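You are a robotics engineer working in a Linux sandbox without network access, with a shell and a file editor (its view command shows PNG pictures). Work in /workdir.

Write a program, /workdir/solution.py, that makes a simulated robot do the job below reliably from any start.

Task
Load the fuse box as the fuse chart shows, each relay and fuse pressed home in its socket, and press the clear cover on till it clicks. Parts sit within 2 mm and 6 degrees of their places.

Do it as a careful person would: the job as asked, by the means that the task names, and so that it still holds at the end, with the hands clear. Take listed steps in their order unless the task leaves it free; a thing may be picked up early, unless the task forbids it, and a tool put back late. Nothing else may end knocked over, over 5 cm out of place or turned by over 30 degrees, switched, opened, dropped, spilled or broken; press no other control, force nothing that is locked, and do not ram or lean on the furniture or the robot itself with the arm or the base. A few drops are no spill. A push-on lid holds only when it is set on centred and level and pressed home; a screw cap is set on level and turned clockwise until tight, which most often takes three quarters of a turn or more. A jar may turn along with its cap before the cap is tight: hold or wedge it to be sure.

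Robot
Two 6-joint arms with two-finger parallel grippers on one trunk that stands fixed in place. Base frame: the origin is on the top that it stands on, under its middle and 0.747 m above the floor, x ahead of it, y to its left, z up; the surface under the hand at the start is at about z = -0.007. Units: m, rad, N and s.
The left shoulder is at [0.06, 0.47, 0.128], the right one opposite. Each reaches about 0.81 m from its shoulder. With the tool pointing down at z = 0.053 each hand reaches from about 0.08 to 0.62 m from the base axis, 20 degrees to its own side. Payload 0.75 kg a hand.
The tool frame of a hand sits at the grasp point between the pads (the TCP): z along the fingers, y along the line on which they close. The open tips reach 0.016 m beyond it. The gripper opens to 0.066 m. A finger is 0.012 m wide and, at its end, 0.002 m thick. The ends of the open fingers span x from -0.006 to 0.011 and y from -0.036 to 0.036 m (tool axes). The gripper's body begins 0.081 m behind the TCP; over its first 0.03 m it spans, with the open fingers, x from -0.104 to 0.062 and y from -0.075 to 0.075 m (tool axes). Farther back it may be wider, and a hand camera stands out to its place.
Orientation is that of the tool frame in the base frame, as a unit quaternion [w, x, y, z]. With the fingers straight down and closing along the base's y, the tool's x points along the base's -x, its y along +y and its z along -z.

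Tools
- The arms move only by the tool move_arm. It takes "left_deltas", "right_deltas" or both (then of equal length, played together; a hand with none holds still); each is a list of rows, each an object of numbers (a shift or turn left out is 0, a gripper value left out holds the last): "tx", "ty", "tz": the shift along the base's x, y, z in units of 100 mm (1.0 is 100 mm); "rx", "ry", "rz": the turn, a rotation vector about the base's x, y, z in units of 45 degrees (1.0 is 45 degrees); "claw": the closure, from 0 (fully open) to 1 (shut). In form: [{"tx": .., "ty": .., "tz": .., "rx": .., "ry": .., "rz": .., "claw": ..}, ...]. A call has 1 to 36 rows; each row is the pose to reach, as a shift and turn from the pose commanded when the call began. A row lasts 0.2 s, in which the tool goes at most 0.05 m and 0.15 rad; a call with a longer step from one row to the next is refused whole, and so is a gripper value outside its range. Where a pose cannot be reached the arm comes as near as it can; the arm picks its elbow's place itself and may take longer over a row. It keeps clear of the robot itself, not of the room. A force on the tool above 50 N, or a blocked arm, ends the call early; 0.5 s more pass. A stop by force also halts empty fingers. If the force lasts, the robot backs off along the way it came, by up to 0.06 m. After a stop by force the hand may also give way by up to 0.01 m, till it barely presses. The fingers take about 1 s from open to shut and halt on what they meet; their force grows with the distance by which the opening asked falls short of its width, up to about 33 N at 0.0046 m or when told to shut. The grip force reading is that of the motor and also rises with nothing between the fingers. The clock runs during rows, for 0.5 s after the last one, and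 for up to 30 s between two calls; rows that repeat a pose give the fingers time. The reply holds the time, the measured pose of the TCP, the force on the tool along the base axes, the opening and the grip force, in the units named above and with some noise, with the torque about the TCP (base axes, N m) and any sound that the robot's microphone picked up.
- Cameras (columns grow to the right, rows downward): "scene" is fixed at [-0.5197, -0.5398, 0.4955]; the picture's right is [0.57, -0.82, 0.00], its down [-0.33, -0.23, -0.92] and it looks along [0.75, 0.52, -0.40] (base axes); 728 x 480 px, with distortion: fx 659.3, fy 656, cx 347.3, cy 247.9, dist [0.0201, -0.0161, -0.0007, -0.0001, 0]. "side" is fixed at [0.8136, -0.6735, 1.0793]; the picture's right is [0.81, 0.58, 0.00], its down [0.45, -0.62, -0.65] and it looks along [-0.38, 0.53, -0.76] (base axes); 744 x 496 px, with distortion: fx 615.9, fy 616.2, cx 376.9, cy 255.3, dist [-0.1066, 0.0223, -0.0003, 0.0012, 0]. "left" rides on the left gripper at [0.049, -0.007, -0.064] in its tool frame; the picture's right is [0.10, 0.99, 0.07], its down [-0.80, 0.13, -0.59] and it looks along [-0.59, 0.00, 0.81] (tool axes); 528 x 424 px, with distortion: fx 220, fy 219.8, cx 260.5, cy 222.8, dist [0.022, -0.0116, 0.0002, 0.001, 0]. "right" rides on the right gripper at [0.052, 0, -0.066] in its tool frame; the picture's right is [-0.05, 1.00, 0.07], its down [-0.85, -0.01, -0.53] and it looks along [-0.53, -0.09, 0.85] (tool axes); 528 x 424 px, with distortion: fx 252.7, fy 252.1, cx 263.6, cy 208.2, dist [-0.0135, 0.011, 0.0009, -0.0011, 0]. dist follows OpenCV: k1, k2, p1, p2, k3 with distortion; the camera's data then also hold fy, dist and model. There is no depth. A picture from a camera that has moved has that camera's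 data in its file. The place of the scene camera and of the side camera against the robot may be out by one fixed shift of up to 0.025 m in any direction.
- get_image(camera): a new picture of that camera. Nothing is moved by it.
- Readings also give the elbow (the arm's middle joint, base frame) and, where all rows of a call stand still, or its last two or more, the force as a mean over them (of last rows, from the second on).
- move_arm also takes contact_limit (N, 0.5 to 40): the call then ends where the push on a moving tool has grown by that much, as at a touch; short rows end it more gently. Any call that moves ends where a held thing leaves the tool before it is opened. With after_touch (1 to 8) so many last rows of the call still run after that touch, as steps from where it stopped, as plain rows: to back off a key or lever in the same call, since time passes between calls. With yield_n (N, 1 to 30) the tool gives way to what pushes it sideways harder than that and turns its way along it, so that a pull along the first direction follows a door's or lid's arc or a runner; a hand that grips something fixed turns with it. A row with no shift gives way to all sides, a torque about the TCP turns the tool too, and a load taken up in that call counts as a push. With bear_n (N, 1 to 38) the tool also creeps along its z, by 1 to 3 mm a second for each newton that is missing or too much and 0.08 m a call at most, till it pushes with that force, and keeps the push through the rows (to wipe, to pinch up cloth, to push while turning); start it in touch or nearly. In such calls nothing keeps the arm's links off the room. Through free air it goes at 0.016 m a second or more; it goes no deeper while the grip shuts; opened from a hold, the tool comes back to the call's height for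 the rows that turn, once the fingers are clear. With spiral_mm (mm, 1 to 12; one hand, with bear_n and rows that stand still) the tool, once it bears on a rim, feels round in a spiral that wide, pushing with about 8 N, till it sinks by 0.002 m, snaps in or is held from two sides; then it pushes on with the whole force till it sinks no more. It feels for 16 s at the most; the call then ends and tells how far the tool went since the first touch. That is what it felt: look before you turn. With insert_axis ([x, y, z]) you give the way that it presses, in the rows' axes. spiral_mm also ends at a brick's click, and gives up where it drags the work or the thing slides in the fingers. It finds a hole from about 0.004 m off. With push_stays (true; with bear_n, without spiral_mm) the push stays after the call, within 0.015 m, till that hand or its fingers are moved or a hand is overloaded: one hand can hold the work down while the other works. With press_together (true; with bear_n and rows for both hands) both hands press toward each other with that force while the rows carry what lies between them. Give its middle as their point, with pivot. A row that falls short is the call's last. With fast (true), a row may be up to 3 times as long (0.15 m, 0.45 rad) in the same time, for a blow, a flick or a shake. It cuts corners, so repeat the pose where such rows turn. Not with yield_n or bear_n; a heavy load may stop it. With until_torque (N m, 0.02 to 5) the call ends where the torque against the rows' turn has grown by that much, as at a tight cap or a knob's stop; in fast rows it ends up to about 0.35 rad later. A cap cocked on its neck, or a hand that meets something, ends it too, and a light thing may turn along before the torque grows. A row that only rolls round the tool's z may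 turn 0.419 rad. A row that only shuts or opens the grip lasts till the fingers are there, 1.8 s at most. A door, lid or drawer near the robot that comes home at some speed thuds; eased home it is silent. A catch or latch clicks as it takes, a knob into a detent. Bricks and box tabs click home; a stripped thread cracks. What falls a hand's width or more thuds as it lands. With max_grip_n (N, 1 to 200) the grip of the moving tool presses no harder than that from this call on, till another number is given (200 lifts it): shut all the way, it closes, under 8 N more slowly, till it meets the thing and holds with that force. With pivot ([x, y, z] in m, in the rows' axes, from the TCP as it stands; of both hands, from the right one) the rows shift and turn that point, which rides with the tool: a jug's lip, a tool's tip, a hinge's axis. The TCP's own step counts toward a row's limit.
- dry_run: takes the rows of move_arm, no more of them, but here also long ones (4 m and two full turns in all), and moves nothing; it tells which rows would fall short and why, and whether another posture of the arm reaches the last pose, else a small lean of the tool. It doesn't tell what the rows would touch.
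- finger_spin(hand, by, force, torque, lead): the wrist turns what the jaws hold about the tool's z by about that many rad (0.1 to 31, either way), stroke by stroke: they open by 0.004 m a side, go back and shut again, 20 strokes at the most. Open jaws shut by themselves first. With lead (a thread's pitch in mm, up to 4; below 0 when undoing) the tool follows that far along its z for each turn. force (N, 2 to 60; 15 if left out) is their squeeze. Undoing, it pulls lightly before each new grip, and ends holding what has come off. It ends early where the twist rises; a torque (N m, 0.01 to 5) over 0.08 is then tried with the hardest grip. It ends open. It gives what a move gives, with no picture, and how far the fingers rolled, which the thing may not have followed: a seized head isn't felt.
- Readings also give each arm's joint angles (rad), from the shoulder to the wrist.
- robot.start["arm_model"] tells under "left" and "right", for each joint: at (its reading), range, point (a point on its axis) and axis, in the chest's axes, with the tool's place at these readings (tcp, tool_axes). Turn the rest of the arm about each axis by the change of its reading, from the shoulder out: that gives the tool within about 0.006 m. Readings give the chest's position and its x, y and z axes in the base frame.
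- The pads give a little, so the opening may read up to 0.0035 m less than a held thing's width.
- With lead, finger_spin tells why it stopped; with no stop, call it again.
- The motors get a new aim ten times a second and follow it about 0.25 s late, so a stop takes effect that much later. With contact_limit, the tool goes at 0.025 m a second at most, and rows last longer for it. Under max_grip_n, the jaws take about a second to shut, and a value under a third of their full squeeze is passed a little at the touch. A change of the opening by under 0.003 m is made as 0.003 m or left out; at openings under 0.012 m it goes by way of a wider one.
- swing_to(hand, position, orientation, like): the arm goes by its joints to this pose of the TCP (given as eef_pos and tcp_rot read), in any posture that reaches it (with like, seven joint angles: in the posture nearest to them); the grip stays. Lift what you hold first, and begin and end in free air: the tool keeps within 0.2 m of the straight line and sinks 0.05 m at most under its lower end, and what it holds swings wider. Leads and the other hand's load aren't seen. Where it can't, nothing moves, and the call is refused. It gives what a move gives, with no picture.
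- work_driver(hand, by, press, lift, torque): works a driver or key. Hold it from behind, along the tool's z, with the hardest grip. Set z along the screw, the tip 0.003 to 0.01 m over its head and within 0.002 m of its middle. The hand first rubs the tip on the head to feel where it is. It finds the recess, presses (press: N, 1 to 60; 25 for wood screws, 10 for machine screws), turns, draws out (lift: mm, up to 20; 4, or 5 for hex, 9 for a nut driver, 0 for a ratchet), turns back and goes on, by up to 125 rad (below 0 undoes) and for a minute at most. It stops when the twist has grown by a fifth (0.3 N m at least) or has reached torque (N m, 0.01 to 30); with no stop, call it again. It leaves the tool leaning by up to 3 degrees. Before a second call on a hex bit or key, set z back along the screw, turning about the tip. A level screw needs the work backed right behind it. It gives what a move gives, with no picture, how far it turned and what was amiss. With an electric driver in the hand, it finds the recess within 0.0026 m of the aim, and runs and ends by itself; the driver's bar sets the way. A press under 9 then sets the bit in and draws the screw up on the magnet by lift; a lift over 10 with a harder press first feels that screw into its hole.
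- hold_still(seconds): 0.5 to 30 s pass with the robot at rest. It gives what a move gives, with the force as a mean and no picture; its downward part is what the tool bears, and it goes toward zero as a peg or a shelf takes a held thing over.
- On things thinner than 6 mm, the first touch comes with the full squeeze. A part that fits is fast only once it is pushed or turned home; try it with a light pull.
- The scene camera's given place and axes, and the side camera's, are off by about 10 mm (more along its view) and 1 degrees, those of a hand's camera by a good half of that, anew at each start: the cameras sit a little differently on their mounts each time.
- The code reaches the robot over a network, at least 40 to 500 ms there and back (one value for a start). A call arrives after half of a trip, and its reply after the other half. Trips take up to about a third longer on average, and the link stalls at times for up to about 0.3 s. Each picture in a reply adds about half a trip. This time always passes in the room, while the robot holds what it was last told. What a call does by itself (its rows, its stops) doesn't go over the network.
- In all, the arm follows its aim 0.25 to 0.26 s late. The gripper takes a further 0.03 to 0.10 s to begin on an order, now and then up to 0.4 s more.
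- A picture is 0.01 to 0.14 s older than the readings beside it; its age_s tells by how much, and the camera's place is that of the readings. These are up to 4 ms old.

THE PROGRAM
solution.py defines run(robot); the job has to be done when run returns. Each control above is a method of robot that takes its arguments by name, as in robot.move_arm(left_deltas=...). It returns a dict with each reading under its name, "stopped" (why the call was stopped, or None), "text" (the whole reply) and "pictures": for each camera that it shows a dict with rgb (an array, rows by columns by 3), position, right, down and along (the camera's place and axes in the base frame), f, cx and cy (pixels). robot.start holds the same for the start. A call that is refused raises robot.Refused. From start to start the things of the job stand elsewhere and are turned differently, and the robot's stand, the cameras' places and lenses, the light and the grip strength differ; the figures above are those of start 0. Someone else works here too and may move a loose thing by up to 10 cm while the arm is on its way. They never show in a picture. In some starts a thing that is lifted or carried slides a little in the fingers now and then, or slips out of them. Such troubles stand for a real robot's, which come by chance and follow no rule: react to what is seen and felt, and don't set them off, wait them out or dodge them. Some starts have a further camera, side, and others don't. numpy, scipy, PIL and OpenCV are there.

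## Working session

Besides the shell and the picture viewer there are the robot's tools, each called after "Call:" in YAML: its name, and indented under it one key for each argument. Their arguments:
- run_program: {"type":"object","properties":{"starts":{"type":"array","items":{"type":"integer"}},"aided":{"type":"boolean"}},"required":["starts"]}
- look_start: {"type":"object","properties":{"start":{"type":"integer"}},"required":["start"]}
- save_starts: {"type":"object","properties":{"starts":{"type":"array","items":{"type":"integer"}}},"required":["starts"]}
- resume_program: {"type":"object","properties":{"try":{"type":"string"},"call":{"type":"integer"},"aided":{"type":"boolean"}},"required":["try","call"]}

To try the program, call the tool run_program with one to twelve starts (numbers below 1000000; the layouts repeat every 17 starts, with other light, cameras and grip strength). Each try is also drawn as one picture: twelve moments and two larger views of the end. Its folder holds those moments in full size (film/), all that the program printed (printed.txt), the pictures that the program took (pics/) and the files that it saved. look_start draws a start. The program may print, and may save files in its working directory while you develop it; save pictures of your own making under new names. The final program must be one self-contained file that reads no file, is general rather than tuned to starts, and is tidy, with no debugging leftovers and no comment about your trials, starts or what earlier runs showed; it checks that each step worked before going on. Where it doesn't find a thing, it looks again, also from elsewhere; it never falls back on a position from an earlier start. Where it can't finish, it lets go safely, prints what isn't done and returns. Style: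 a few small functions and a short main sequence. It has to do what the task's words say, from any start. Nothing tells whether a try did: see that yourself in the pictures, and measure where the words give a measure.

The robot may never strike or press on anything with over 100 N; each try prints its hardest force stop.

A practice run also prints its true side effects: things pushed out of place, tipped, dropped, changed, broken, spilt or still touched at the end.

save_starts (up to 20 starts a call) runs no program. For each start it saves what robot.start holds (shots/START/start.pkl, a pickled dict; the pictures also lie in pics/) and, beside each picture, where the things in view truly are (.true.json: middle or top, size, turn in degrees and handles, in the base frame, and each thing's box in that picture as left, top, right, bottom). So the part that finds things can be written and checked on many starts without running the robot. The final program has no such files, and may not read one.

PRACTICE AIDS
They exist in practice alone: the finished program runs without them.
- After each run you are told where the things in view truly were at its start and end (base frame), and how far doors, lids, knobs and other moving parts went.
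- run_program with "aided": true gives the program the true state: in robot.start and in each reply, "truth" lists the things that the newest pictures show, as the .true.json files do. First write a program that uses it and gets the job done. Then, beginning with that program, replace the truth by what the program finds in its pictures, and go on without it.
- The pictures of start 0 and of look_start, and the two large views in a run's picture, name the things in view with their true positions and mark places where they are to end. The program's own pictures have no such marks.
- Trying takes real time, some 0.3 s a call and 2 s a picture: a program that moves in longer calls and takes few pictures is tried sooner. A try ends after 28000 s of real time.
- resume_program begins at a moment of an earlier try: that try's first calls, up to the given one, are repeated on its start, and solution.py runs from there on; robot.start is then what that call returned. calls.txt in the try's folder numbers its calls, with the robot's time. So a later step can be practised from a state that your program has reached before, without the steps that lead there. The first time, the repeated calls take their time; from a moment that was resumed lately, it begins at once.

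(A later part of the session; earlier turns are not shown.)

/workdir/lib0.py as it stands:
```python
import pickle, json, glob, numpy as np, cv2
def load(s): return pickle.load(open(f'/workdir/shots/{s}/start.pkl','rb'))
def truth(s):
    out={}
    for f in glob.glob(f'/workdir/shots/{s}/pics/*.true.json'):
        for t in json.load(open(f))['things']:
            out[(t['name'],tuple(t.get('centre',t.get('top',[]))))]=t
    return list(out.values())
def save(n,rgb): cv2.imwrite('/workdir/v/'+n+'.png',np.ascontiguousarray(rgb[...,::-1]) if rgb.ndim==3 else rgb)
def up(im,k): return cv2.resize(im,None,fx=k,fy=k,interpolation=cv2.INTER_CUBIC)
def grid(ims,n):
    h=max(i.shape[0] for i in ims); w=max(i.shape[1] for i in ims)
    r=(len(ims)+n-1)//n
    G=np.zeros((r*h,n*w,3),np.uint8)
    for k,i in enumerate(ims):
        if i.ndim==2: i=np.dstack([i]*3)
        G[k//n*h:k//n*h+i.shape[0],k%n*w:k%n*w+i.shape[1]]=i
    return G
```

```bash
cd /workdir; ls runs runs/002_start0 runs/002_start0/pics runs/002_start0/film; cut -c1-420 runs/002_start0/printed.txt; head -5 runs/002_start0/calls.txt
```

```text
runs:
002_start0

runs/002_start0:
calls.txt
film
film.png
pics
printed.txt
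solution.py

runs/002_start0/film:
00_0s.png
01_5s.png
02_15s.png
03_21s.png
04_26s.png
05_31s.png
06_41s.png
07_46s.png
08_51s.png
09_56s.png
10_67s.png
11_72s.png

runs/002_start0/pics:
000_left.json
000_left.png
000_right.json
000_right.png
000_scene.json
000_scene.png
000_side.json
000_side.png
004_left.json
004_left.png
079_left.json
079_left.png
080_right.json
080_right.png
082_left.json
082_left.png
083_right.json
083_right.png
/workdir/runs/002_start0 ['Refused', 'start']
[{'name': 'fuse box', 'centre': [0.303, 0.045, 0.013], 'size': [0.23, 0.13, 0.04], 'yaw': -110.0, 'tilt': 0, 'foot_top_z': [-0.007, 0.033]}, {'name': 'power relay', 'centre': [0.208, 0.276, 0.003], 'size': [0.026, 0.02, 0.035], 'yaw': 134.0, 'tilt': 90, 'foot_top_z': [-0.007, 0.013]}, {'name': 'micro relay', 'centre': [0.422, -0.018, 0.0], 'size': [0.021, 0.014, 0.034], 'yaw': -89.0, 'tilt': 90, 'foot_top_z': [-0.007
0.7538590431213379 time: 1.3
left_eef_pos: [0.2743, 0.0918, 0.1802]
left_tcp_rot: [-0.008, 0.002, 1.0, 0.014]
left_contact_force: [5.7, -9.0, 1.6]
left_wrist_torque: [-0.01, 0.1, 0.03]
left_gripper_width: 0.0661
left_gripper_force: 0.0
left_joint angles: [1.054, 0.286, 0.0, 1.349, 0.0, 1.538, 1.051]
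left_elbow: [0.1299, 0.3469, 0.3988]
right_eef_pos: [0.3153, -0.1548, 0.2098]
right_tcp_rot: [-0.009, -0.004, 1.0, -0.01]
right_contact_force: [-2.4, -2.8, -1.0]
right_wrist_torque: [0.04, -0.12, -0.06]
right_gripper_width: 0.0661
right_gripper_force: 0.0
right_joint angles: [0.888, 0.175, 0.0, 1.408, 0.003, 1.585, 0.88]
right_elbow: [0.1301, -0.3841, 0.413]
left joints allow a turn about the tool's z of: [4.014, -1.92]
chest position: [0.0, -0.0, 0.1282]
chest axes: [[1.0, 0.0, 0.0], [0.0, 1.0, 0.0], [0.0, 0.0, 1.0]] ['stopped', 'text', 'time', 'left_eef_pos', 'left_tcp_rot', 'left_contact_force', 'left_wrist_torque', 'left_gripper_width', 'left_gripper_force', 'left_joint angles', 'left_elbow', 'right_eef_pos', 'right_tcp_rot', 'right_contact_force', 'right_wrist_torque', 'right_gripper_width', 'right_gripper_force', 'right_joint angles', 'right_elbow', "left joints
0.8997328281402588 3.1 [0.2742, 0.0924, 0.1791] [1.056, 0.283, 0.0, 1.356, 0.0, 1.532, 1.051] [4.8, -9.6, 1.6]
0.8916628360748291 4.9 [0.2742, 0.0924, 0.1791] [1.056, 0.283, 0.0, 1.356, 0.0, 1.532, 1.051] [5.4, -9.6, 2.0]
0.7165930271148682 taken ['stopped', 'text', 'taken', 'truth', 'pictures'] {'position': array([0.2266, 0.0824, 0.2424]), 'right': array([-0.0999,  0.9939, -0.0469]), 'down': array([0.8079, 0.1085, 0.5792]), 'along': array([ 0.5808,  0.0199, -0.8139]), 'f': 220.0, 'cx': 260.5, 'cy': 222.8, 'fy': 219.8, 'dist': array([ 0.022 , -0.0116,  0.0002,  0.001 ,  0.    ]), 'model': 'radial', 'age_s': 0.14}
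tx 0.01 0.75 6.3 [0.2742, 0.0924, 0.1791] [1.054, 0.283, 0.0, 1.356, 0.0, 1.532, 1.051] [3.6, -6.1, 0.8]
tx 0.01 0.52 7.3 [0.2742, 0.0923, 0.1791] [1.054, 0.283, 0.0, 1.356, 0.0, 1.532, 1.051] [1.1, -4.3, 0.2]
tx 0.01 0.54 8.3 [0.2742, 0.0923, 0.1791] [1.054, 0.283, 0.0, 1.356, 0.0, 1.532, 1.051] [0.2, -0.3, -1.8]
tx 0.01 0.57 9.4 [0.2742, 0.0923, 0.1791] [1.054, 0.283, 0.0, 1.356, 0.0, 1.532, 1.049] [0.0, -1.3, -1.5]
tx 0.01 0.55 10.4 [0.2743, 0.0923, 0.1791] [1.054, 0.283, 0.0, 1.356, 0.0, 1.532, 1.047] [-3.0, 3.7, -3.0]
tx 0.01 0.78 11.4 [0.2754, 0.0927, 0.1792] [1.052, 0.283, 0.0, 1.356, 0.0, 1.532, 1.045] [-2.6, 2.9, -3.2]
tx 0.01 0.5 12.4 [0.2764, 0.0934, 0.18] [1.049, 0.283, 0.0, 1.354, 0.0, 1.532, 1.042] [-4.4, 6.6, -3.9]
tx 0.01 0.53 13.4 [0.278, 0.0932, 0.181] [1.047, 0.283, 0.0, 1.351, 0.0, 1.534, 1.038] [-6.7, 7.8, -4.0]
tx -0.01 0.55 14.4 [0.278, 0.0932, 0.181] [1.047, 0.283, 0.0, 1.351, 0.0, 1.534, 1.038] [-4.2, 4.7, -2.4]
tx -0.01 0.51 15.4 [0.278, 0.0932, 0.181] [1.047, 0.283, 0.0, 1.351, 0.0, 1.534, 1.038] [-3.3, 4.6, -3.8]
tx -0.01 0.88 16.4 [0.278, 0.0932, 0.181] [1.047, 0.283, 0.0, 1.351, 0.0, 1.534, 1.038] [-1.6, 1.3, -0.9]
tx -0.01 0.6 17.5 [0.278, 0.0932, 0.181] [1.047, 0.283, 0.0, 1.351, 0.0, 1.534, 1.038] [1.0, -3.0, 1.1]
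tx -0.01 0.58 18.5 [0.278, 0.0932, 0.181] [1.047, 0.283, 0.0, 1.351, 0.0, 1.534, 1.038] [1.2, -2.3, 0.2]
tx -0.01 0.59 19.6 [0.2781, 0.093, 0.181] [1.047, 0.283, 0.0, 1.351, 0.0, 1.532, 1.04] [3.8, -6.0, 1.7]
tx -0.01 0.59 20.6 [0.2777, 0.0927, 0.1806] [1.049, 0.283, 0.0, 1.351, 0.0, 1.531, 1.042] [5.7, -7.9, 2.6]
tx -0.01 0.87 21.6 [0.2769, 0.0926, 0.18] [1.049, 0.283, 0.0, 1.354, 0.0, 1.529, 1.044] [4.7, -8.0, 3.1]
tx -0.01 0.6 22.6 [0.276, 0.092, 0.1797] [1.052, 0.283, 0.0, 1.354, 0.0, 1.529, 1.045] [5.5, -7.9, 2.2]
tx -0.01 0.58 23.6 [0.275, 0.0925, 0.1782] [1.054, 0.283, 0.0, 1.36, 0.0, 1.529, 1.049] [6.2, -9.8, 1.2]
tx -0.01 0.6 24.6 [0.2738, 0.0929, 0.1786] [1.056, 0.281, 0.0, 1.363, 0.0, 1.529, 1.051] [6.7, -9.3, 2.2]
tx -0.01 0.6 25.6 [0.273, 0.0925, 0.1784] [1.058, 0.281, 0.0, 1.363, 0.0, 1.529, 1.052] [6.1, -8.7, 1.4]
ty 0.01 0.89 26.6 [0.2726, 0.0935, 0.1787] [1.058, 0.278, 0.0, 1.368, 0.0, 1.527, 1.052] [5.8, -9.4, 3.2]
ty 0.01 0.54 27.7 [0.2726, 0.0934, 0.1784] [1.058, 0.278, 0.0, 1.368, 0.0, 1.525, 1.052] [7.0, -9.7, 3.1]
ty 0.01 0.53 28.6 [0.2719, 0.0944, 0.1784] [1.058, 0.272, 0.0, 1.375, 0.0, 1.524, 1.052] [6.0, -9.2, 2.6]
ty 0.01 0.51 29.7 [0.2711, 0.0957, 0.1778] [1.058, 0.269, 0.0, 1.382, 0.0, 1.52, 1.052] [6.2, -9.9, 1.6]
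ty 0.01 0.57 30.7 [0.271, 0.0959, 0.1782] [1.058, 0.267, 0.0, 1.384, 0.0, 1.52, 1.052] [5.8, -10.2, 2.4]
ty 0.01 0.88 31.8 [0.2706, 0.0969, 0.1785] [1.058, 0.262, 0.0, 1.389, 0.0, 1.52, 1.052] [5.1, -9.9, 2.2]
ty 0.01 0.55 32.8 [0.2698, 0.0985, 0.1788] [1.058, 0.257, 0.0, 1.396, 0.0, 1.518, 1.052] [5.0, -9.3, 2.2]
ty 0.01 0.54 33.8 [0.2696, 0.0988, 0.1792] [1.058, 0.255, 0.0, 1.398, 0.0, 1.518, 1.052] [4.5, -8.7, 1.8]
ty -0.01 0.54 34.8 [0.2696, 0.0988, 0.1792] [1.058, 0.255, 0.0, 1.398, 0.0, 1.518, 1.052] [1.8, -4.0, -0.5]
ty -0.01 0.51 35.7 [0.2696, 0.0988, 0.1792] [1.058, 0.255, 0.0, 1.398, 0.0, 1.518, 1.052] [2.0, -2.7, -0.2]
ty -0.01 0.9 36.9 [0.2696, 0.0989, 0.1792] [1.058, 0.255, 0.0, 1.398, 0.0, 1.518, 1.052] [-1.0, 1.4, -2.3]
ty -0.01 0.5 37.9 [0.2697, 0.0989, 0.1792] [1.058, 0.255, 0.0, 1.398, 0.0, 1.52, 1.052] [-2.2, 4.2, -3.5]
ty -0.01 0.49 38.9 [0.2695, 0.0985, 0.18] [1.058, 0.255, 0.0, 1.395, 0.0, 1.522, 1.052] [-3.9, 6.9, -3.8]
ty -0.01 0.51 39.9 [0.2697, 0.0982, 0.1805] [1.058, 0.255, 0.0, 1.393, 0.0, 1.522, 1.052] [-4.2, 7.4, -3.2]
ty -0.01 0.53 41.0 [0.2698, 0.0978, 0.1816] [1.058, 0.255, 0.0, 1.389, 0.0, 1.524, 1.052] [-3.2, 8.7, -3.0]
ty -0.01 0.88 42.0 [0.2697, 0.0962, 0.1821] [1.059, 0.258, 0.0, 1.384, 0.0, 1.524, 1.056] [-4.0, 9.0, -3.7]
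ty -0.01 0.58 43.1 [0.2702, 0.0951, 0.1824] [1.059, 0.262, 0.0, 1.377, 0.0, 1.527, 1.056] [-4.7, 8.9, -2.6]
ty -0.01 0.56 44.1 [0.2703, 0.0951, 0.1824] [1.059, 0.262, 0.0, 1.375, 0.0, 1.527, 1.056] [-4.7, 9.2, -3.6]
ty -0.01 0.54 45.1 [0.2703, 0.095, 0.1819] [1.059, 0.264, 0.0, 1.375, 0.0, 1.527, 1.056] [-4.3, 8.6, -3.0]
ty -0.01 0.58 46.2 [0.2702, 0.0931, 0.1821] [1.063, 0.267, 0.0, 1.37, 0.0, 1.527, 1.058] [-4.1, 9.1, -3.8]
tz 0.01 0.82 47.1 [0.2703, 0.0928, 0.183] [1.063, 0.269, 0.0, 1.365, 0.0, 1.531, 1.058] [-4.2, 9.1, -2.7]
tz 0.01 0.55 48.1 [0.2707, 0.092, 0.1843] [1.063, 0.271, 0.0, 1.358, 0.0, 1.536, 1.059] [-4.9, 8.9, -3.8]
tz 0.01 0.57 49.1 [0.2705, 0.0922, 0.1844] [1.063, 0.271, 0.0, 1.358, 0.0, 1.538, 1.059] [-3.8, 9.5, -4.7]
tz 0.01 0.57 50.2 [0.2706, 0.0921, 0.1859] [1.063, 0.271, 0.0, 1.353, 0.0, 1.541, 1.059] [-4.8, 9.1, -4.5]
tz 0.01 0.61 51.2 [0.2704, 0.0926, 0.1864] [1.063, 0.271, 0.0, 1.351, 0.0, 1.546, 1.059] [-4.0, 8.7, -4.3]
tz 0.01 0.84 52.2 [0.2703, 0.0926, 0.1864] [1.063, 0.271, 0.0, 1.351, 0.0, 1.546, 1.059] [-3.5, 9.6, -3.4]
tz 0.01 0.56 53.2 [0.2705, 0.0922, 0.1882] [1.063, 0.271, 0.0, 1.344, 0.0, 1.552, 1.059] [-4.7, 9.9, -3.6]
tz 0.01 0.52 54.3 [0.2703, 0.0925, 0.1884] [1.063, 0.271, 0.0, 1.342, 0.0, 1.553, 1.059] [-3.9, 8.0, -2.9]
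tz -0.01 0.49 55.2 [0.2703, 0.0925, 0.1884] [1.063, 0.271, 0.0, 1.342, 0.0, 1.553, 1.059] [-4.1, 9.2, -4.4]
tz -0.01 0.53 56.3 [0.2703, 0.0924, 0.1884] [1.063, 0.271, 0.0, 1.342, 0.0, 1.553, 1.059] [-2.2, 4.2, -1.3]
tz -0.01 0.91 57.4 [0.2708, 0.0916, 0.1882] [1.063, 0.271, 0.0, 1.342, 0.0, 1.548, 1.059] [-1.0, 2.7, -1.2]
tz -0.01 0.55 58.4 [0.271, 0.0909, 0.1883] [1.063, 0.272, 0.0, 1.342, 0.0, 1.546, 1.059] [-1.4, 4.1, -0.6]
tz -0.01 0.58 59.4 [0.271, 0.0909, 0.1883] [1.063, 0.272, 0.0, 1.342, 0.0, 1.546, 1.059] [-1.4, 4.2, -0.5]
tz -0.01 0.58 60.5 [0.2716, 0.0898, 0.1882] [1.063, 0.272, 0.0, 1.342, 0.0, 1.541, 1.059] [0.7, -0.4, 2.1]
tz -0.01 0.52 61.5 [0.2719, 0.0894, 0.1881] [1.063, 0.272, 0.0, 1.342, 0.0, 1.538, 1.059] [0.5, -1.5, 2.7]
tz -0.01 0.8 62.5 [0.272, 0.0892, 0.187] [1.063, 0.272, 0.0, 1.347, 0.0, 1.532, 1.059] [0.7, -2.4, 3.2]
tz -0.01 0.52 63.5 [0.2721, 0.0891, 0.1863] [1.063, 0.272, 0.0, 1.349, 0.0, 1.529, 1.059] [1.3, -1.1, 3.4]
tz -0.01 0.58 64.6 [0.2718, 0.0899, 0.1849] [1.063, 0.272, 0.0, 1.354, 0.0, 1.527, 1.059] [1.3, -0.2, 2.9]
tz -0.01 0.51 65.6 [0.2715, 0.0896, 0.1834] [1.063, 0.272, 0.0, 1.36, 0.0, 1.522, 1.059] [2.0, -3.6, 3.6]
tz -0.01 0.54 66.6 [0.2715, 0.0896, 0.1834] [1.063, 0.272, 0.0, 1.36, 0.0, 1.522, 1.059] [2.1, -1.9, 3.4]
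68.0 0.033 0.1
70.3 0.0 25.8
{'stopped': None, 'text': 'left hand would fall short: row 2 (row 2: the arm is stretched; short by 0.217 m and 0.0 rad; no clear posture reaches the last pose from here)', 'left hand would fall short': 'row 2 (row 2: the arm is stretched; short by 0.217 m and 0.0 rad; no clear posture reaches the last pose from here)', 'truth': [{'name': 'fuse box', 'centre': [0.303, 0.045, 0.013], 'size': [0.23, 0.13, 0.04], 'yaw':
1 1.3 s move_arm
2 3.1 s hold_still
3 4.9 s hold_still
4 5.2 s get_image
5 6.3 s move_arm
```

```bash
cd /workdir; python3 -c "
from lib0 import *
ims=[cv2.imread('runs/002_start0/pics/'+n+'.png')[...,::-1] for n in ['004_left','079_left','082_left','000_right','080_right','083_right']]
ims=[(255*(i/255.)**0.6).astype(np.uint8) for i in ims]
save('a',grid(ims,3))
ims=[load(s)['pictures']['left' if s%2 else 'right']['rgb'] for s in range(1,13)]
save('b',grid(ims,3))
from scipy.spatial.transform import Rotation as R
for s in range(20):
    d=load(s)
    for h in ('left','right'):
        p=d['pictures'][h]; q=d[h+'_tcp_rot']; M=R.from_quat(q[1:]+q[:1]).as_matrix()
        print(s,h,np.round(M.T@(p['position']-d[h+'_eef_pos']),4),np.round(M.T@p['along'],2),np.round(M.T@p['right'],2),p['rgb'].shape[:2],p['f'],p['dist'][:2],p['model'])
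"
```

```text
0 left [ 0.0484 -0.0083 -0.0629] [-0.59  0.    0.81] [0.1  0.99 0.08] (424, 528) 220.0 [ 0.022  -0.0116] radial
0 right [ 0.0547 -0.0001 -0.0655] [-0.53 -0.09  0.85] [-0.05  1.    0.07] (424, 528) 252.7 [-0.0135  0.011 ] radial
1 left [ 0.0464 -0.0025 -0.0651] [-0.52  0.03  0.85] [ 0.    1.   -0.03] (424, 528) 246.0 [-0.0096  0.0082] radial
1 right [ 0.0562  0.007  -0.0677] [-0.52 -0.1   0.85] [-0.12  0.99  0.04] (424, 528) 256.6 [-0.014  -0.0206] radial
2 left [ 0.0522 -0.0013 -0.0638] [-0.56  0.09  0.83] [0.17 0.99 0.01] (424, 528) 237.6 [-0.0072  0.0102] radial
2 right [ 0.0528  0.0089 -0.0641] [-0.59  0.    0.81] [ 0.  1. -0.] (424, 528) 224.6 [-0.0373  0.0149] radial
3 left [ 0.0543 -0.0016 -0.0655] [-0.53 -0.01  0.85] [0.05 1.   0.04] (424, 528) 208.5 [-0.0253  0.0127] radial
3 right [ 0.053   0.003  -0.0654] [-0.59 -0.1   0.8 ] [-0.14  0.99  0.02] (424, 528) 212.9 [-0.033   0.0107] radial
4 left [ 0.0525 -0.0022 -0.0645] [-0.58 -0.01  0.82] [0.07 1.   0.06] (424, 528) 245.3 [-0.0177 -0.0035] radial
4 right [ 0.0526  0.0068 -0.0676] [-0.53 -0.07  0.85] [-0.08  1.    0.03] (424, 528) 249.9 [-0.0342  0.008 ] radial
5 left [ 0.0493  0.0002 -0.0633] [-0.6   0.07  0.8 ] [ 0.03  1.   -0.07] (424, 528) 235.9 [-0.0146  0.0114] radial
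5 right [ 0.059   0.0077 -0.0669] [-0.51  0.01  0.86] [-0.01  1.   -0.02] (424, 528) 234.3 [ 0.0152 -0.0102] radial
6 left [ 0.0461  0.0026 -0.0648] [-0.6   0.03  0.8 ] [0.08 1.   0.02] (424, 528) 263.4 [-0.0173 -0.014 ] radial
6 right [ 0.0554 -0.0001 -0.0686] [-0.55 -0.05  0.83] [0.   1.   0.06] (424, 528) 228.3 [-0.0101  0.0051] radial
7 left [ 0.0526 -0.0099 -0.0656] [-0.59 -0.01  0.81] [-0.02  1.   -0.  ] (424, 528) 224.5 [ 0.0167 -0.0094] radial
7 right [ 0.0474  0.0041 -0.0627] [-0.56 -0.04  0.83] [-0.13  0.99 -0.04] (424, 528) 258.5 [-0.0365  0.0112] radial
8 left [ 0.0481 -0.0014 -0.0617] [-0.59 -0.01  0.81] [0.06 1.   0.06] (424, 528) 257.3 [-0.0363  0.0022] radial
8 right [ 0.0548  0.0029 -0.0623] [-0.56 -0.07  0.82] [-0.11  0.99  0.01] (424, 528) 228.6 [-0.0063  0.021 ] radial
9 left [ 0.0531 -0.0026 -0.0646] [-0.54  0.06  0.84] [ 0.07  1.   -0.03] (424, 528) 212.4 [-0.0303  0.0117] radial
9 right [ 0.0541  0.0009 -0.0671] [-0.55  0.03  0.83] [ 0.04  1.   -0.  ] (424, 528) 264.7 [-0.0341  0.0081] radial
10 left [ 0.0454  0.0008 -0.0609] [-0.61 -0.    0.79] [0.06 1.   0.05] (424, 528) 213.7 [0.025  0.0112] radial
10 right [ 0.0479  0.0053 -0.0655] [-0.58 -0.04  0.82] [-0.05  1.    0.01] (424, 528) 231.7 [-0.0459  0.0074] radial
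11 left [ 0.0495  0.0008 -0.0637] [-0.61  0.02  0.79] [0.13 0.99 0.07] (424, 528) 238.9 [ 0.0272 -0.0068] radial
11 right [ 0.0492  0.0046 -0.0617] [-0.53  0.01  0.85] [-0.05  1.   -0.04] (424, 528) 203.7 [0.0003 0.0081] radial
12 left [ 0.051  -0.0014 -0.0618] [-0.52  0.05  0.85] [0.1  0.99 0.01] (424, 528) 213.6 [0.0184 0.0094] radial
12 right [ 0.0459  0.0064 -0.0624] [-0.58  0.01  0.81] [-0.06  1.   -0.06] (424, 528) 238.0 [0.0125 0.0041] radial
13 left [ 0.0544 -0.0008 -0.0672] [-0.51 -0.01  0.86] [0.08 1.   0.05] (424, 528) 264.4 [-0.0071 -0.0062] radial
13 right [ 0.0521 -0.0036 -0.0639] [-0.53 -0.05  0.84] [-0.    1.    0.06] (424, 528) 264.4 [-0.0237 -0.0019] radial
14 left [ 0.0489  0.0017 -0.0612] [-0.51  0.02  0.86] [0.14 0.99 0.06] (424, 528) 244.6 [0.0034 0.0068] radial
14 right [ 0.0513  0.001  -0.0631] [-0.52  0.03  0.85] [-0.1   0.99 -0.1 ] (424, 528) 248.8 [-0.0266  0.0163] radial
15 left [ 0.0487  0.0012 -0.0658] [-0.54  0.08  0.84] [ 0.09  1.   -0.03] (424, 528) 207.1 [-0.0285  0.0196] radial
15 right [ 0.0538  0.0041 -0.0676] [-0.52 -0.05  0.85] [-0.09  1.    0.  ] (424, 528) 233.1 [-0.0085  0.0104] radial
16 left [ 0.0504 -0.0018 -0.0647] [-0.59  0.05  0.81] [ 0.01  1.   -0.06] (424, 528) 203.5 [ 0.0261 -0.0046] radial
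16 right [ 0.0517 -0.0027 -0.0656] [-0.51 -0.09  0.86] [-0.09  0.99  0.05] (424, 528) 261.7 [-0.0023 -0.0216] radial
17 left [ 0.0534 -0.0021 -0.0625] [-0.52  0.1   0.85] [ 0.04  1.   -0.08] (424, 528) 209.4 [-0.011   0.0005] radial
17 right [ 0.0579  0.0035 -0.0675] [-0.5  -0.04  0.86] [0.   1.   0.04] (424, 528) 219.9 [-0.0353  0.0077] radial
18 left [ 0.0457 -0.0074 -0.0615] [-0.51 -0.01  0.86] [0.06 1.   0.05] (424, 528) 247.7 [ 0.0096 -0.0041] radial
18 right [ 0.0545  0.0073 -0.064 ] [-0.51  0.01  0.86] [-0.11  0.99 -0.08] (424, 528) 212.6 [-0.047   0.0154] radial
19 left [ 0.048  -0.0049 -0.0643] [-0.51 -0.03  0.86] [0.1  0.99 0.09] (424, 528) 197.8 [0.0283 0.0036] radial
19 right [ 0.0579  0.007  -0.0675] [-0.57 -0.09  0.81] [-0.05  1.    0.07] (424, 528) 216.5 [-0.0477  0.0256] radial
```

View /workdir/v/a.png

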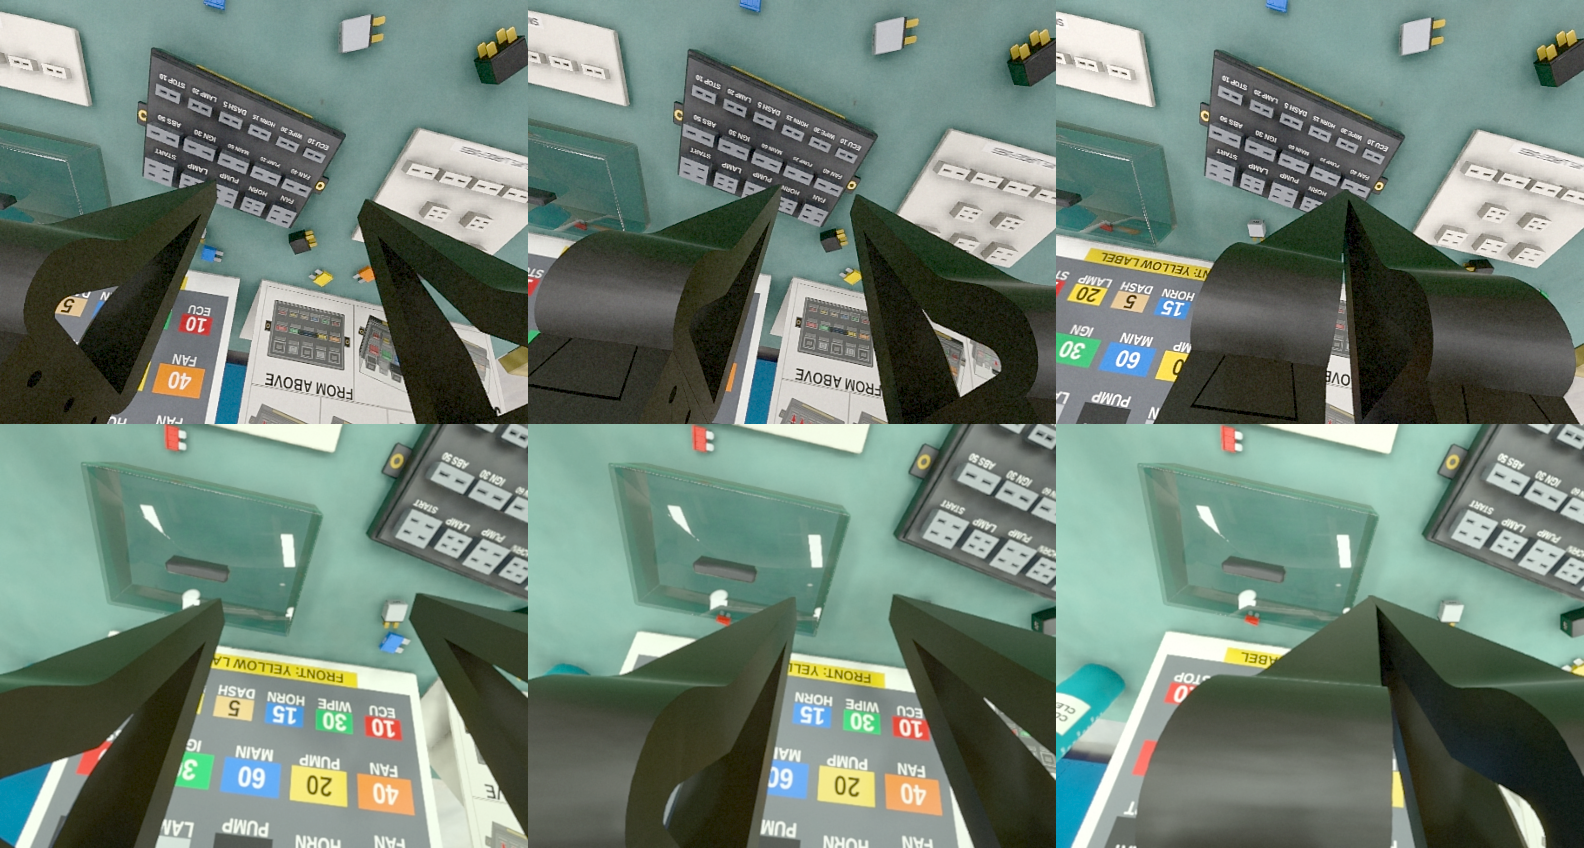

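View /workdir/v/b.png

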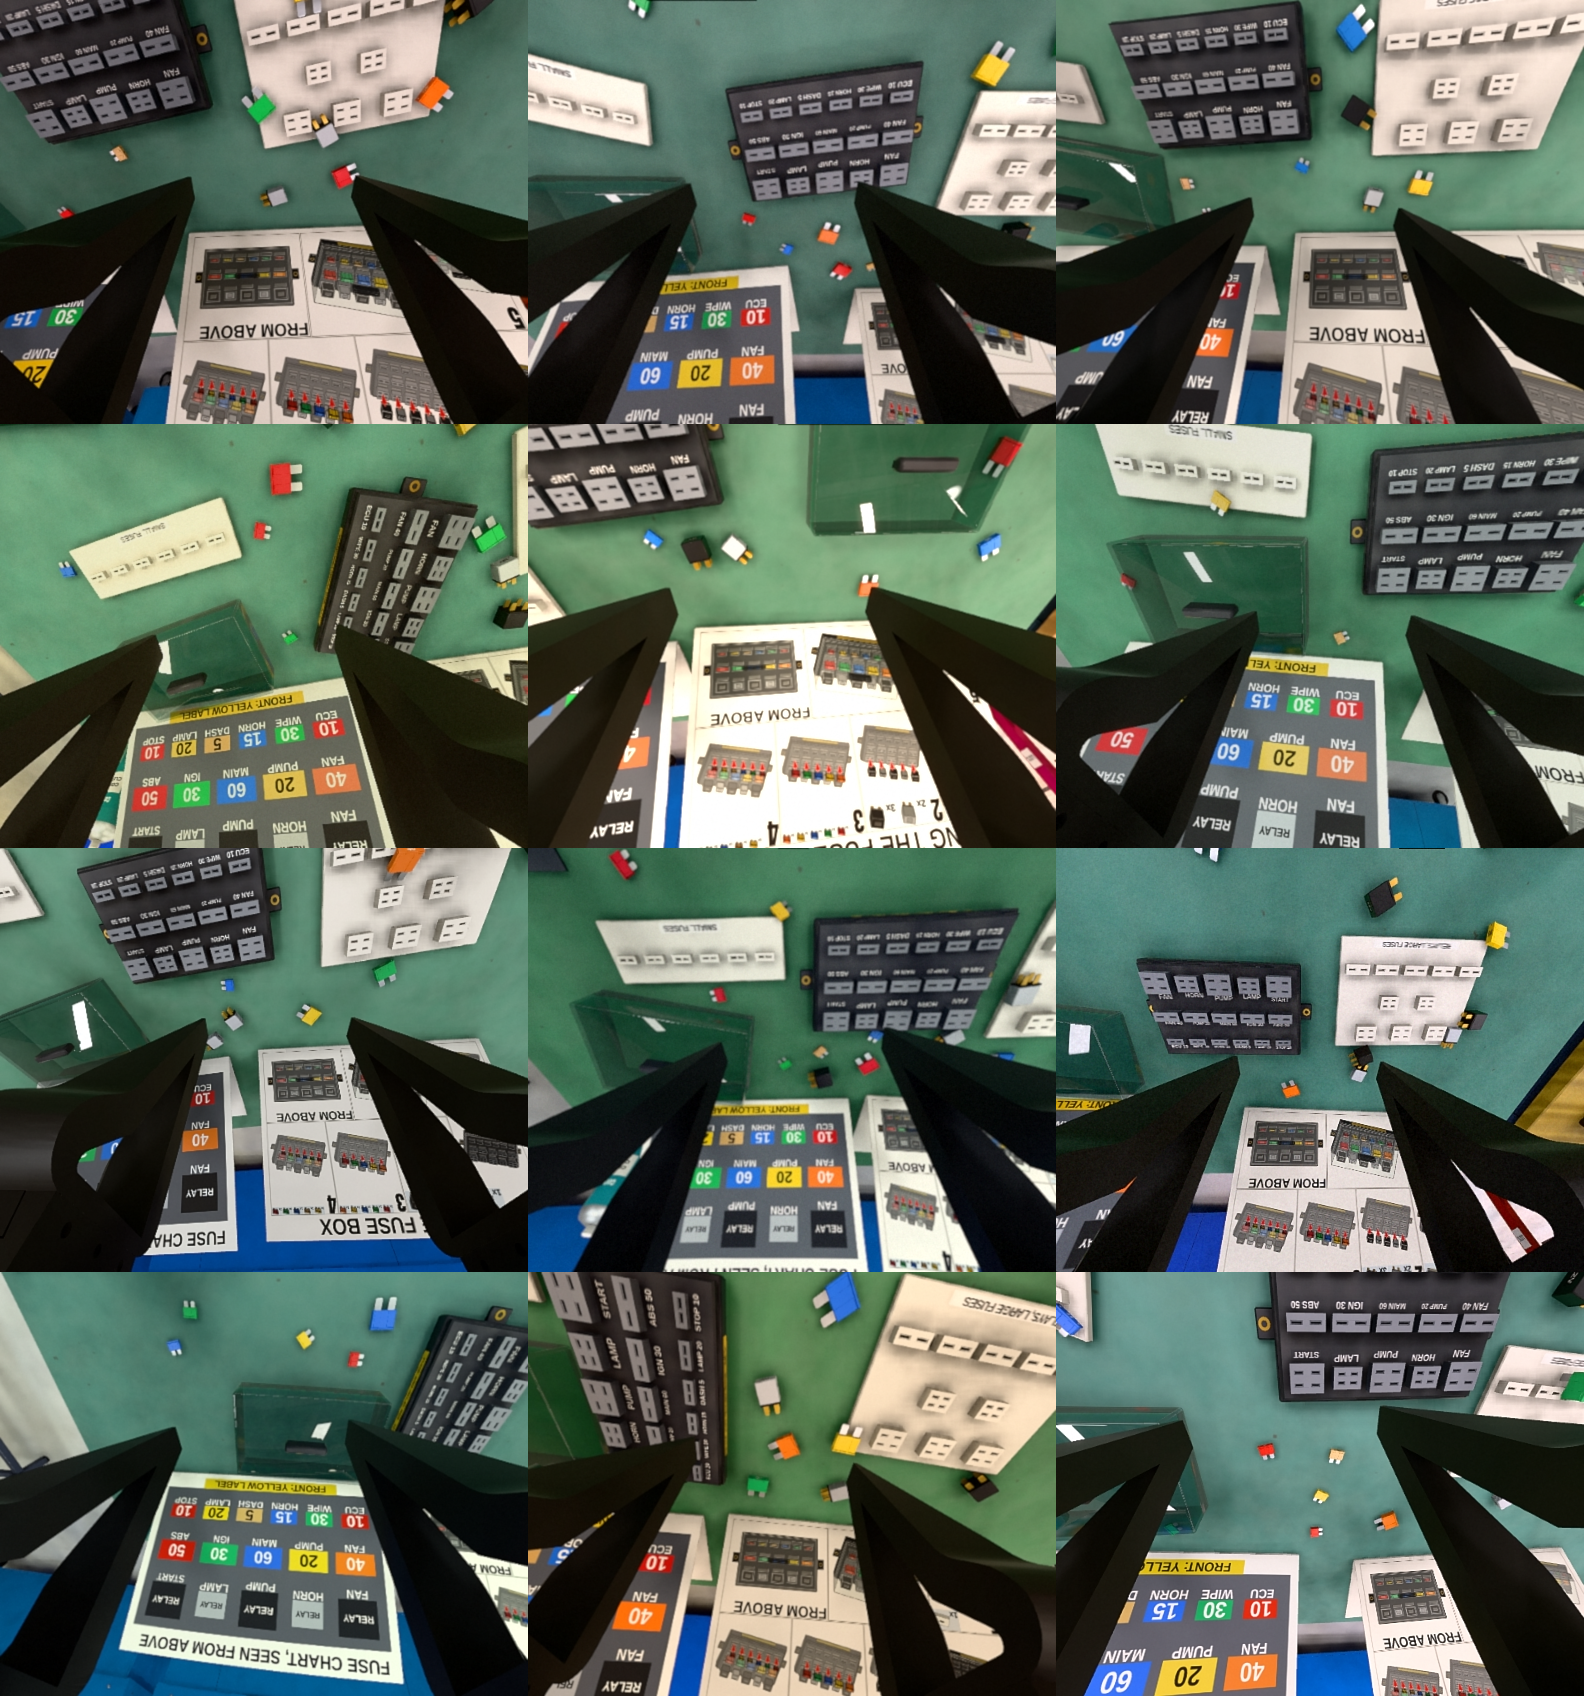

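```bash
cd /workdir
cat > kin.py <<'E'
import numpy as np, pickle
from scipy.spatial.transform import Rotation as Rot
def rot(v): return Rot.from_rotvec(v).as_matrix()
def rotvec(M): return Rot.from_matrix(M).as_rotvec()
def rx(a): c,s=np.cos(a),np.sin(a); return np.array([[1,0,0],[0,c,-s],[0,s,c]])
def ry(a): c,s=np.cos(a),np.sin(a); return np.array([[c,0,s],[0,1,0],[-s,0,c]])
def rz(a): c,s=np.cos(a),np.sin(a); return np.array([[c,-s,0],[s,c,0],[0,0,1]])
def pose(R=np.eye(3),p=(0,0,0)):
    T=np.eye(4); T[:3,:3]=R; T[:3,3]=p; return T
inv=np.linalg.inv
SG={'left':-1,'right':1}
UP=np.hypot(.06,.3); BEND=np.arctan2(.05955,.3); UP=np.hypot(.05955,.3); FORE=.3; HAND=.1998
TOOL=np.array([[0,0,1],[0,1,0],[-1,0,0.]])
DOWN=np.diag([-1.,1,-1])
LO=np.array([-3.05,-1.81,.04,-3.05,-1.83,-3.05]); HI=np.array([3.05,1.22,3.1,3.05,2.19,3.05])
def sh(h): return np.array([.06,-.47*SG[h],.1282])
def fk(h,q):
    s=SG[h]; A=rz(s*q[0])
    e=sh(h)+A@ry(q[1]+BEND)@[0,0,UP]
    F=A@ry(q[1]+q[2]-np.pi/2); w=e+F[:,0]*FORE
    R=F@rx(s*q[3])@ry(q[4])@rx(s*q[5])@TOOL
    return pose(R,w+R[:,2]*HAND)
def ik(h,T):
    s=SG[h]; w=T[:3,3]-HAND*T[:3,2]-sh(h); d=np.linalg.norm(w)
    if d>UP+FORE-1e-4: return []
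    a=np.arctan2(w[1],w[0]); r=np.hypot(w[0],w[1])
    q1=np.arctan2(r,w[2])-np.arccos((UP**2+d*d-FORE**2)/(2*UP*d))-BEND
    q2=np.pi-np.arccos((UP**2+FORE**2-d*d)/(2*UP*FORE))+BEND
    M=(rz(a)@ry(q1+q2-np.pi/2)).T@T[:3,:3]@TOOL.T
    out=[]
    for k in (1,-1):
        q=np.array([s*a,q1,q2,s*np.arctan2(k*M[1,0],-k*M[2,0]),k*np.arccos(np.clip(M[0,0],-1,1)),s*np.arctan2(k*M[0,1],k*M[0,2])])
        if (q>LO).all() and (q<HI).all(): out.append(q)
    return out
def read_pose(r,h):
    q=r[h+'_tcp_rot']; return pose(Rot.from_quat(q[1:]+q[:1]).as_matrix(),r[h+'_eef_pos'])
def read_q(r,h): return np.delete(r[h+'_joint angles'],2)
def cam_pose(p):
    U,_,V=np.linalg.svd(np.column_stack([p['right'],p['down'],p['along']])); return pose(U@V,p['position'])
def tool(p,yaw=0,tilt=0,roll=0):
    "tilt>0: camera side up"
    return pose(rz(yaw)@DOWN@ry(tilt)@rx(roll),p)
LOG=[]
class Arm:
    def __init__(s,robot,h):
        s.robot=robot; s.h=h; s.r=robot.start; s.q=read_q(s.r,h); s.T=read_pose(s.r,h)
    def rows(s,Ts,claw=None,**kw):
        for i in range(0,len(Ts),36):
            rows=[]
            for T in Ts[i:i+36]:
                v=np.r_[(T[:3,3]-s.T[:3,3])*10,rotvec(T[:3,:3]@s.T[:3,:3].T)/(np.pi/4)]
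                rows.append(dict(zip(('tx','ty','tz','rx','ry','rz'),map(float,v))))
                if claw is not None: rows[-1]['claw']=float(claw)
            s.r=s.robot.move_arm(**{s.h+'_deltas':rows},**kw); s.T=T
            if s.r['stopped']: print('STOP',s.r['stopped']); break
        return s.r
    def sol(s,T):
        return min(ik(s.h,T),key=lambda q:np.abs(q-s.q).max())
    def joints(s,q,**kw):
        n=1
        while True:
            Ts=[s.T]+[fk(s.h,s.q+(q-s.q)*t) for t in np.arange(1,n+1)/n]
            if all(np.linalg.norm(a[:3,3]-b[:3,3])<.045 and np.linalg.norm(rotvec(a[:3,:3]@b[:3,:3].T))<.14 for a,b in zip(Ts,Ts[1:])) and np.abs(q-s.q).max()/n<.2: break
            n+=1
        s.rows(Ts[1:]+Ts[-1:],**kw); s.q=q
        e=read_q(s.r,s.h)-q
        if np.abs(e).max()>.05: print('joint err',e.round(2),s.r['text'][-300:])
    def go(s,T,**kw): s.joints(s.sol(T),**kw)
    def swing(s,T):
        q=s.sol(T); x=Rot.from_matrix(T[:3,:3]).as_quat()
        s.r=s.robot.swing_to(hand=s.h,position=T[:3,3].tolist(),orientation=x[[3,0,1,2]].tolist(),like=np.insert(q,2,0).tolist()); s.q=q; s.T=T
    def grip(s,w,**kw): return s.rows([s.T],claw=np.clip(1-w/.0661,0,1),**kw)
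    def pic(s,tag='',cam=None):
        p=s.robot.get_image(camera=cam or s.h)['pictures'][cam or s.h]
        LOG.append(dict(tag=tag,h=s.h,pic=p,r={k:v for k,v in s.r.items() if k!='pictures'},q=s.q.copy(),T=s.T.copy()))
        return p
def dump(): pickle.dump(LOG,open('log.pkl','wb'))
E
cat > solution.py <<'E'
import sys; sys.path.insert(0,'/workdir')
from kin import *
def run(robot):
  try:
    L=Arm(robot,'left'); R=Arm(robot,'right')
    b=robot.start['truth'][0]; c=np.array(b['centre'])
    R.swing(tool([.25,-.35,.25])); L.swing(tool([.25,.35,.25]))
    print(L.r['text'])
    rng=np.random.default_rng(0)
    for A in (L,R):
        home=A.T
        for yaw in np.radians([-120,-80,-40,0,40,80,120])+SG[A.h]*1.0:
            for tilt,d in ((35,.14),(10,.09),(-15,.14)):
                T=tool([0,0,0],yaw,np.radians(tilt),rng.uniform(-.3,.3))
                v=T[:3,:3]@np.array([-.2,0,.98])
                T[:3,3]=c+[0,0,.02]-v*(d+.07)-T[:3,:3]@[.05,0,-.065]
                qs=[q for q in ik(A.h,T) if q[4]>.2]
                if not qs: continue
                A.joints(qs[0]); A.pic('box')
        A.go(home)
    # gripper seen by the other hand
    L.go(tool([.3,.1,.15]))
    R.go(tool([.3,-.09,.17],np.pi/2,np.radians(-35)))
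    for w in (.066,.02):
        L.grip(w)
        for yaw in (0,-45,-90,-135,-180):
            L.go(tool([.3,.1,.1],np.radians(yaw))); L.pic('grip','right')
        L.go(tool([.3,.1,.1]))
  finally: dump()
E
python3 -c "
from kin import *; from lib0 import *
for s in range(4):
  d=load(s)
  for h in SG:
    q=np.delete(d['arm_model'][h]['at'],2); T=fk(h,q)
    print((T[:3,3]-d[h+'_eef_pos']).round(4),rotvec(T[:3,:3].T@read_pose(d,h)[:3,:3]).round(4),(ik(h,T)[0]-q).round(5), d['chest position'])
"
```

```text
[-0.0001 -0.      0.0001] [-0.0007 -0.0011 -0.0004] [ 0.  0. -0. -0.  0.  0.] [0.0, -0.0, 0.1282]
[-0.0002 -0.0001  0.0001] [-0.0002  0.0002  0.0014] [-0.  0.  0. -0. -0.  0.] [0.0, -0.0, 0.1282]
[-0.0002  0.0002  0.0001] [ 0.0002 -0.0016  0.0002] [-0. -0.  0.  0. -0. -0.] [0.0001, 0.0001, 0.1281]
[-0.0001 -0.0001  0.0002] [ 0.0012 -0.0012  0.0015] [ 0.  0. -0.  0. -0.  0.] [0.0001, 0.0001, 0.1281]
[-0.0002 -0.0002  0.0002] [ 0.001   0.0007 -0.0003] [-0.  0. -0.  0.  0. -0.] [-0.0001, 0.0, 0.128]
[ 0.     -0.0001  0.0001] [ 0.0001 -0.0004  0.0012] [ 0. -0. -0. -0.  0.  0.] [-0.0001, 0.0, 0.128]
[-0.0001  0.0001  0.0001] [-0.0005 -0.0003 -0.0014] [ 0.  0.  0.  0. -0.  0.] [-0.0, 0.0002, 0.1281]
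[0.     0.0001 0.0002] [ 0.0014 -0.0012  0.0008] [ 0. -0.  0. -0.  0.  0.] [-0.0, 0.0002, 0.1281]
```

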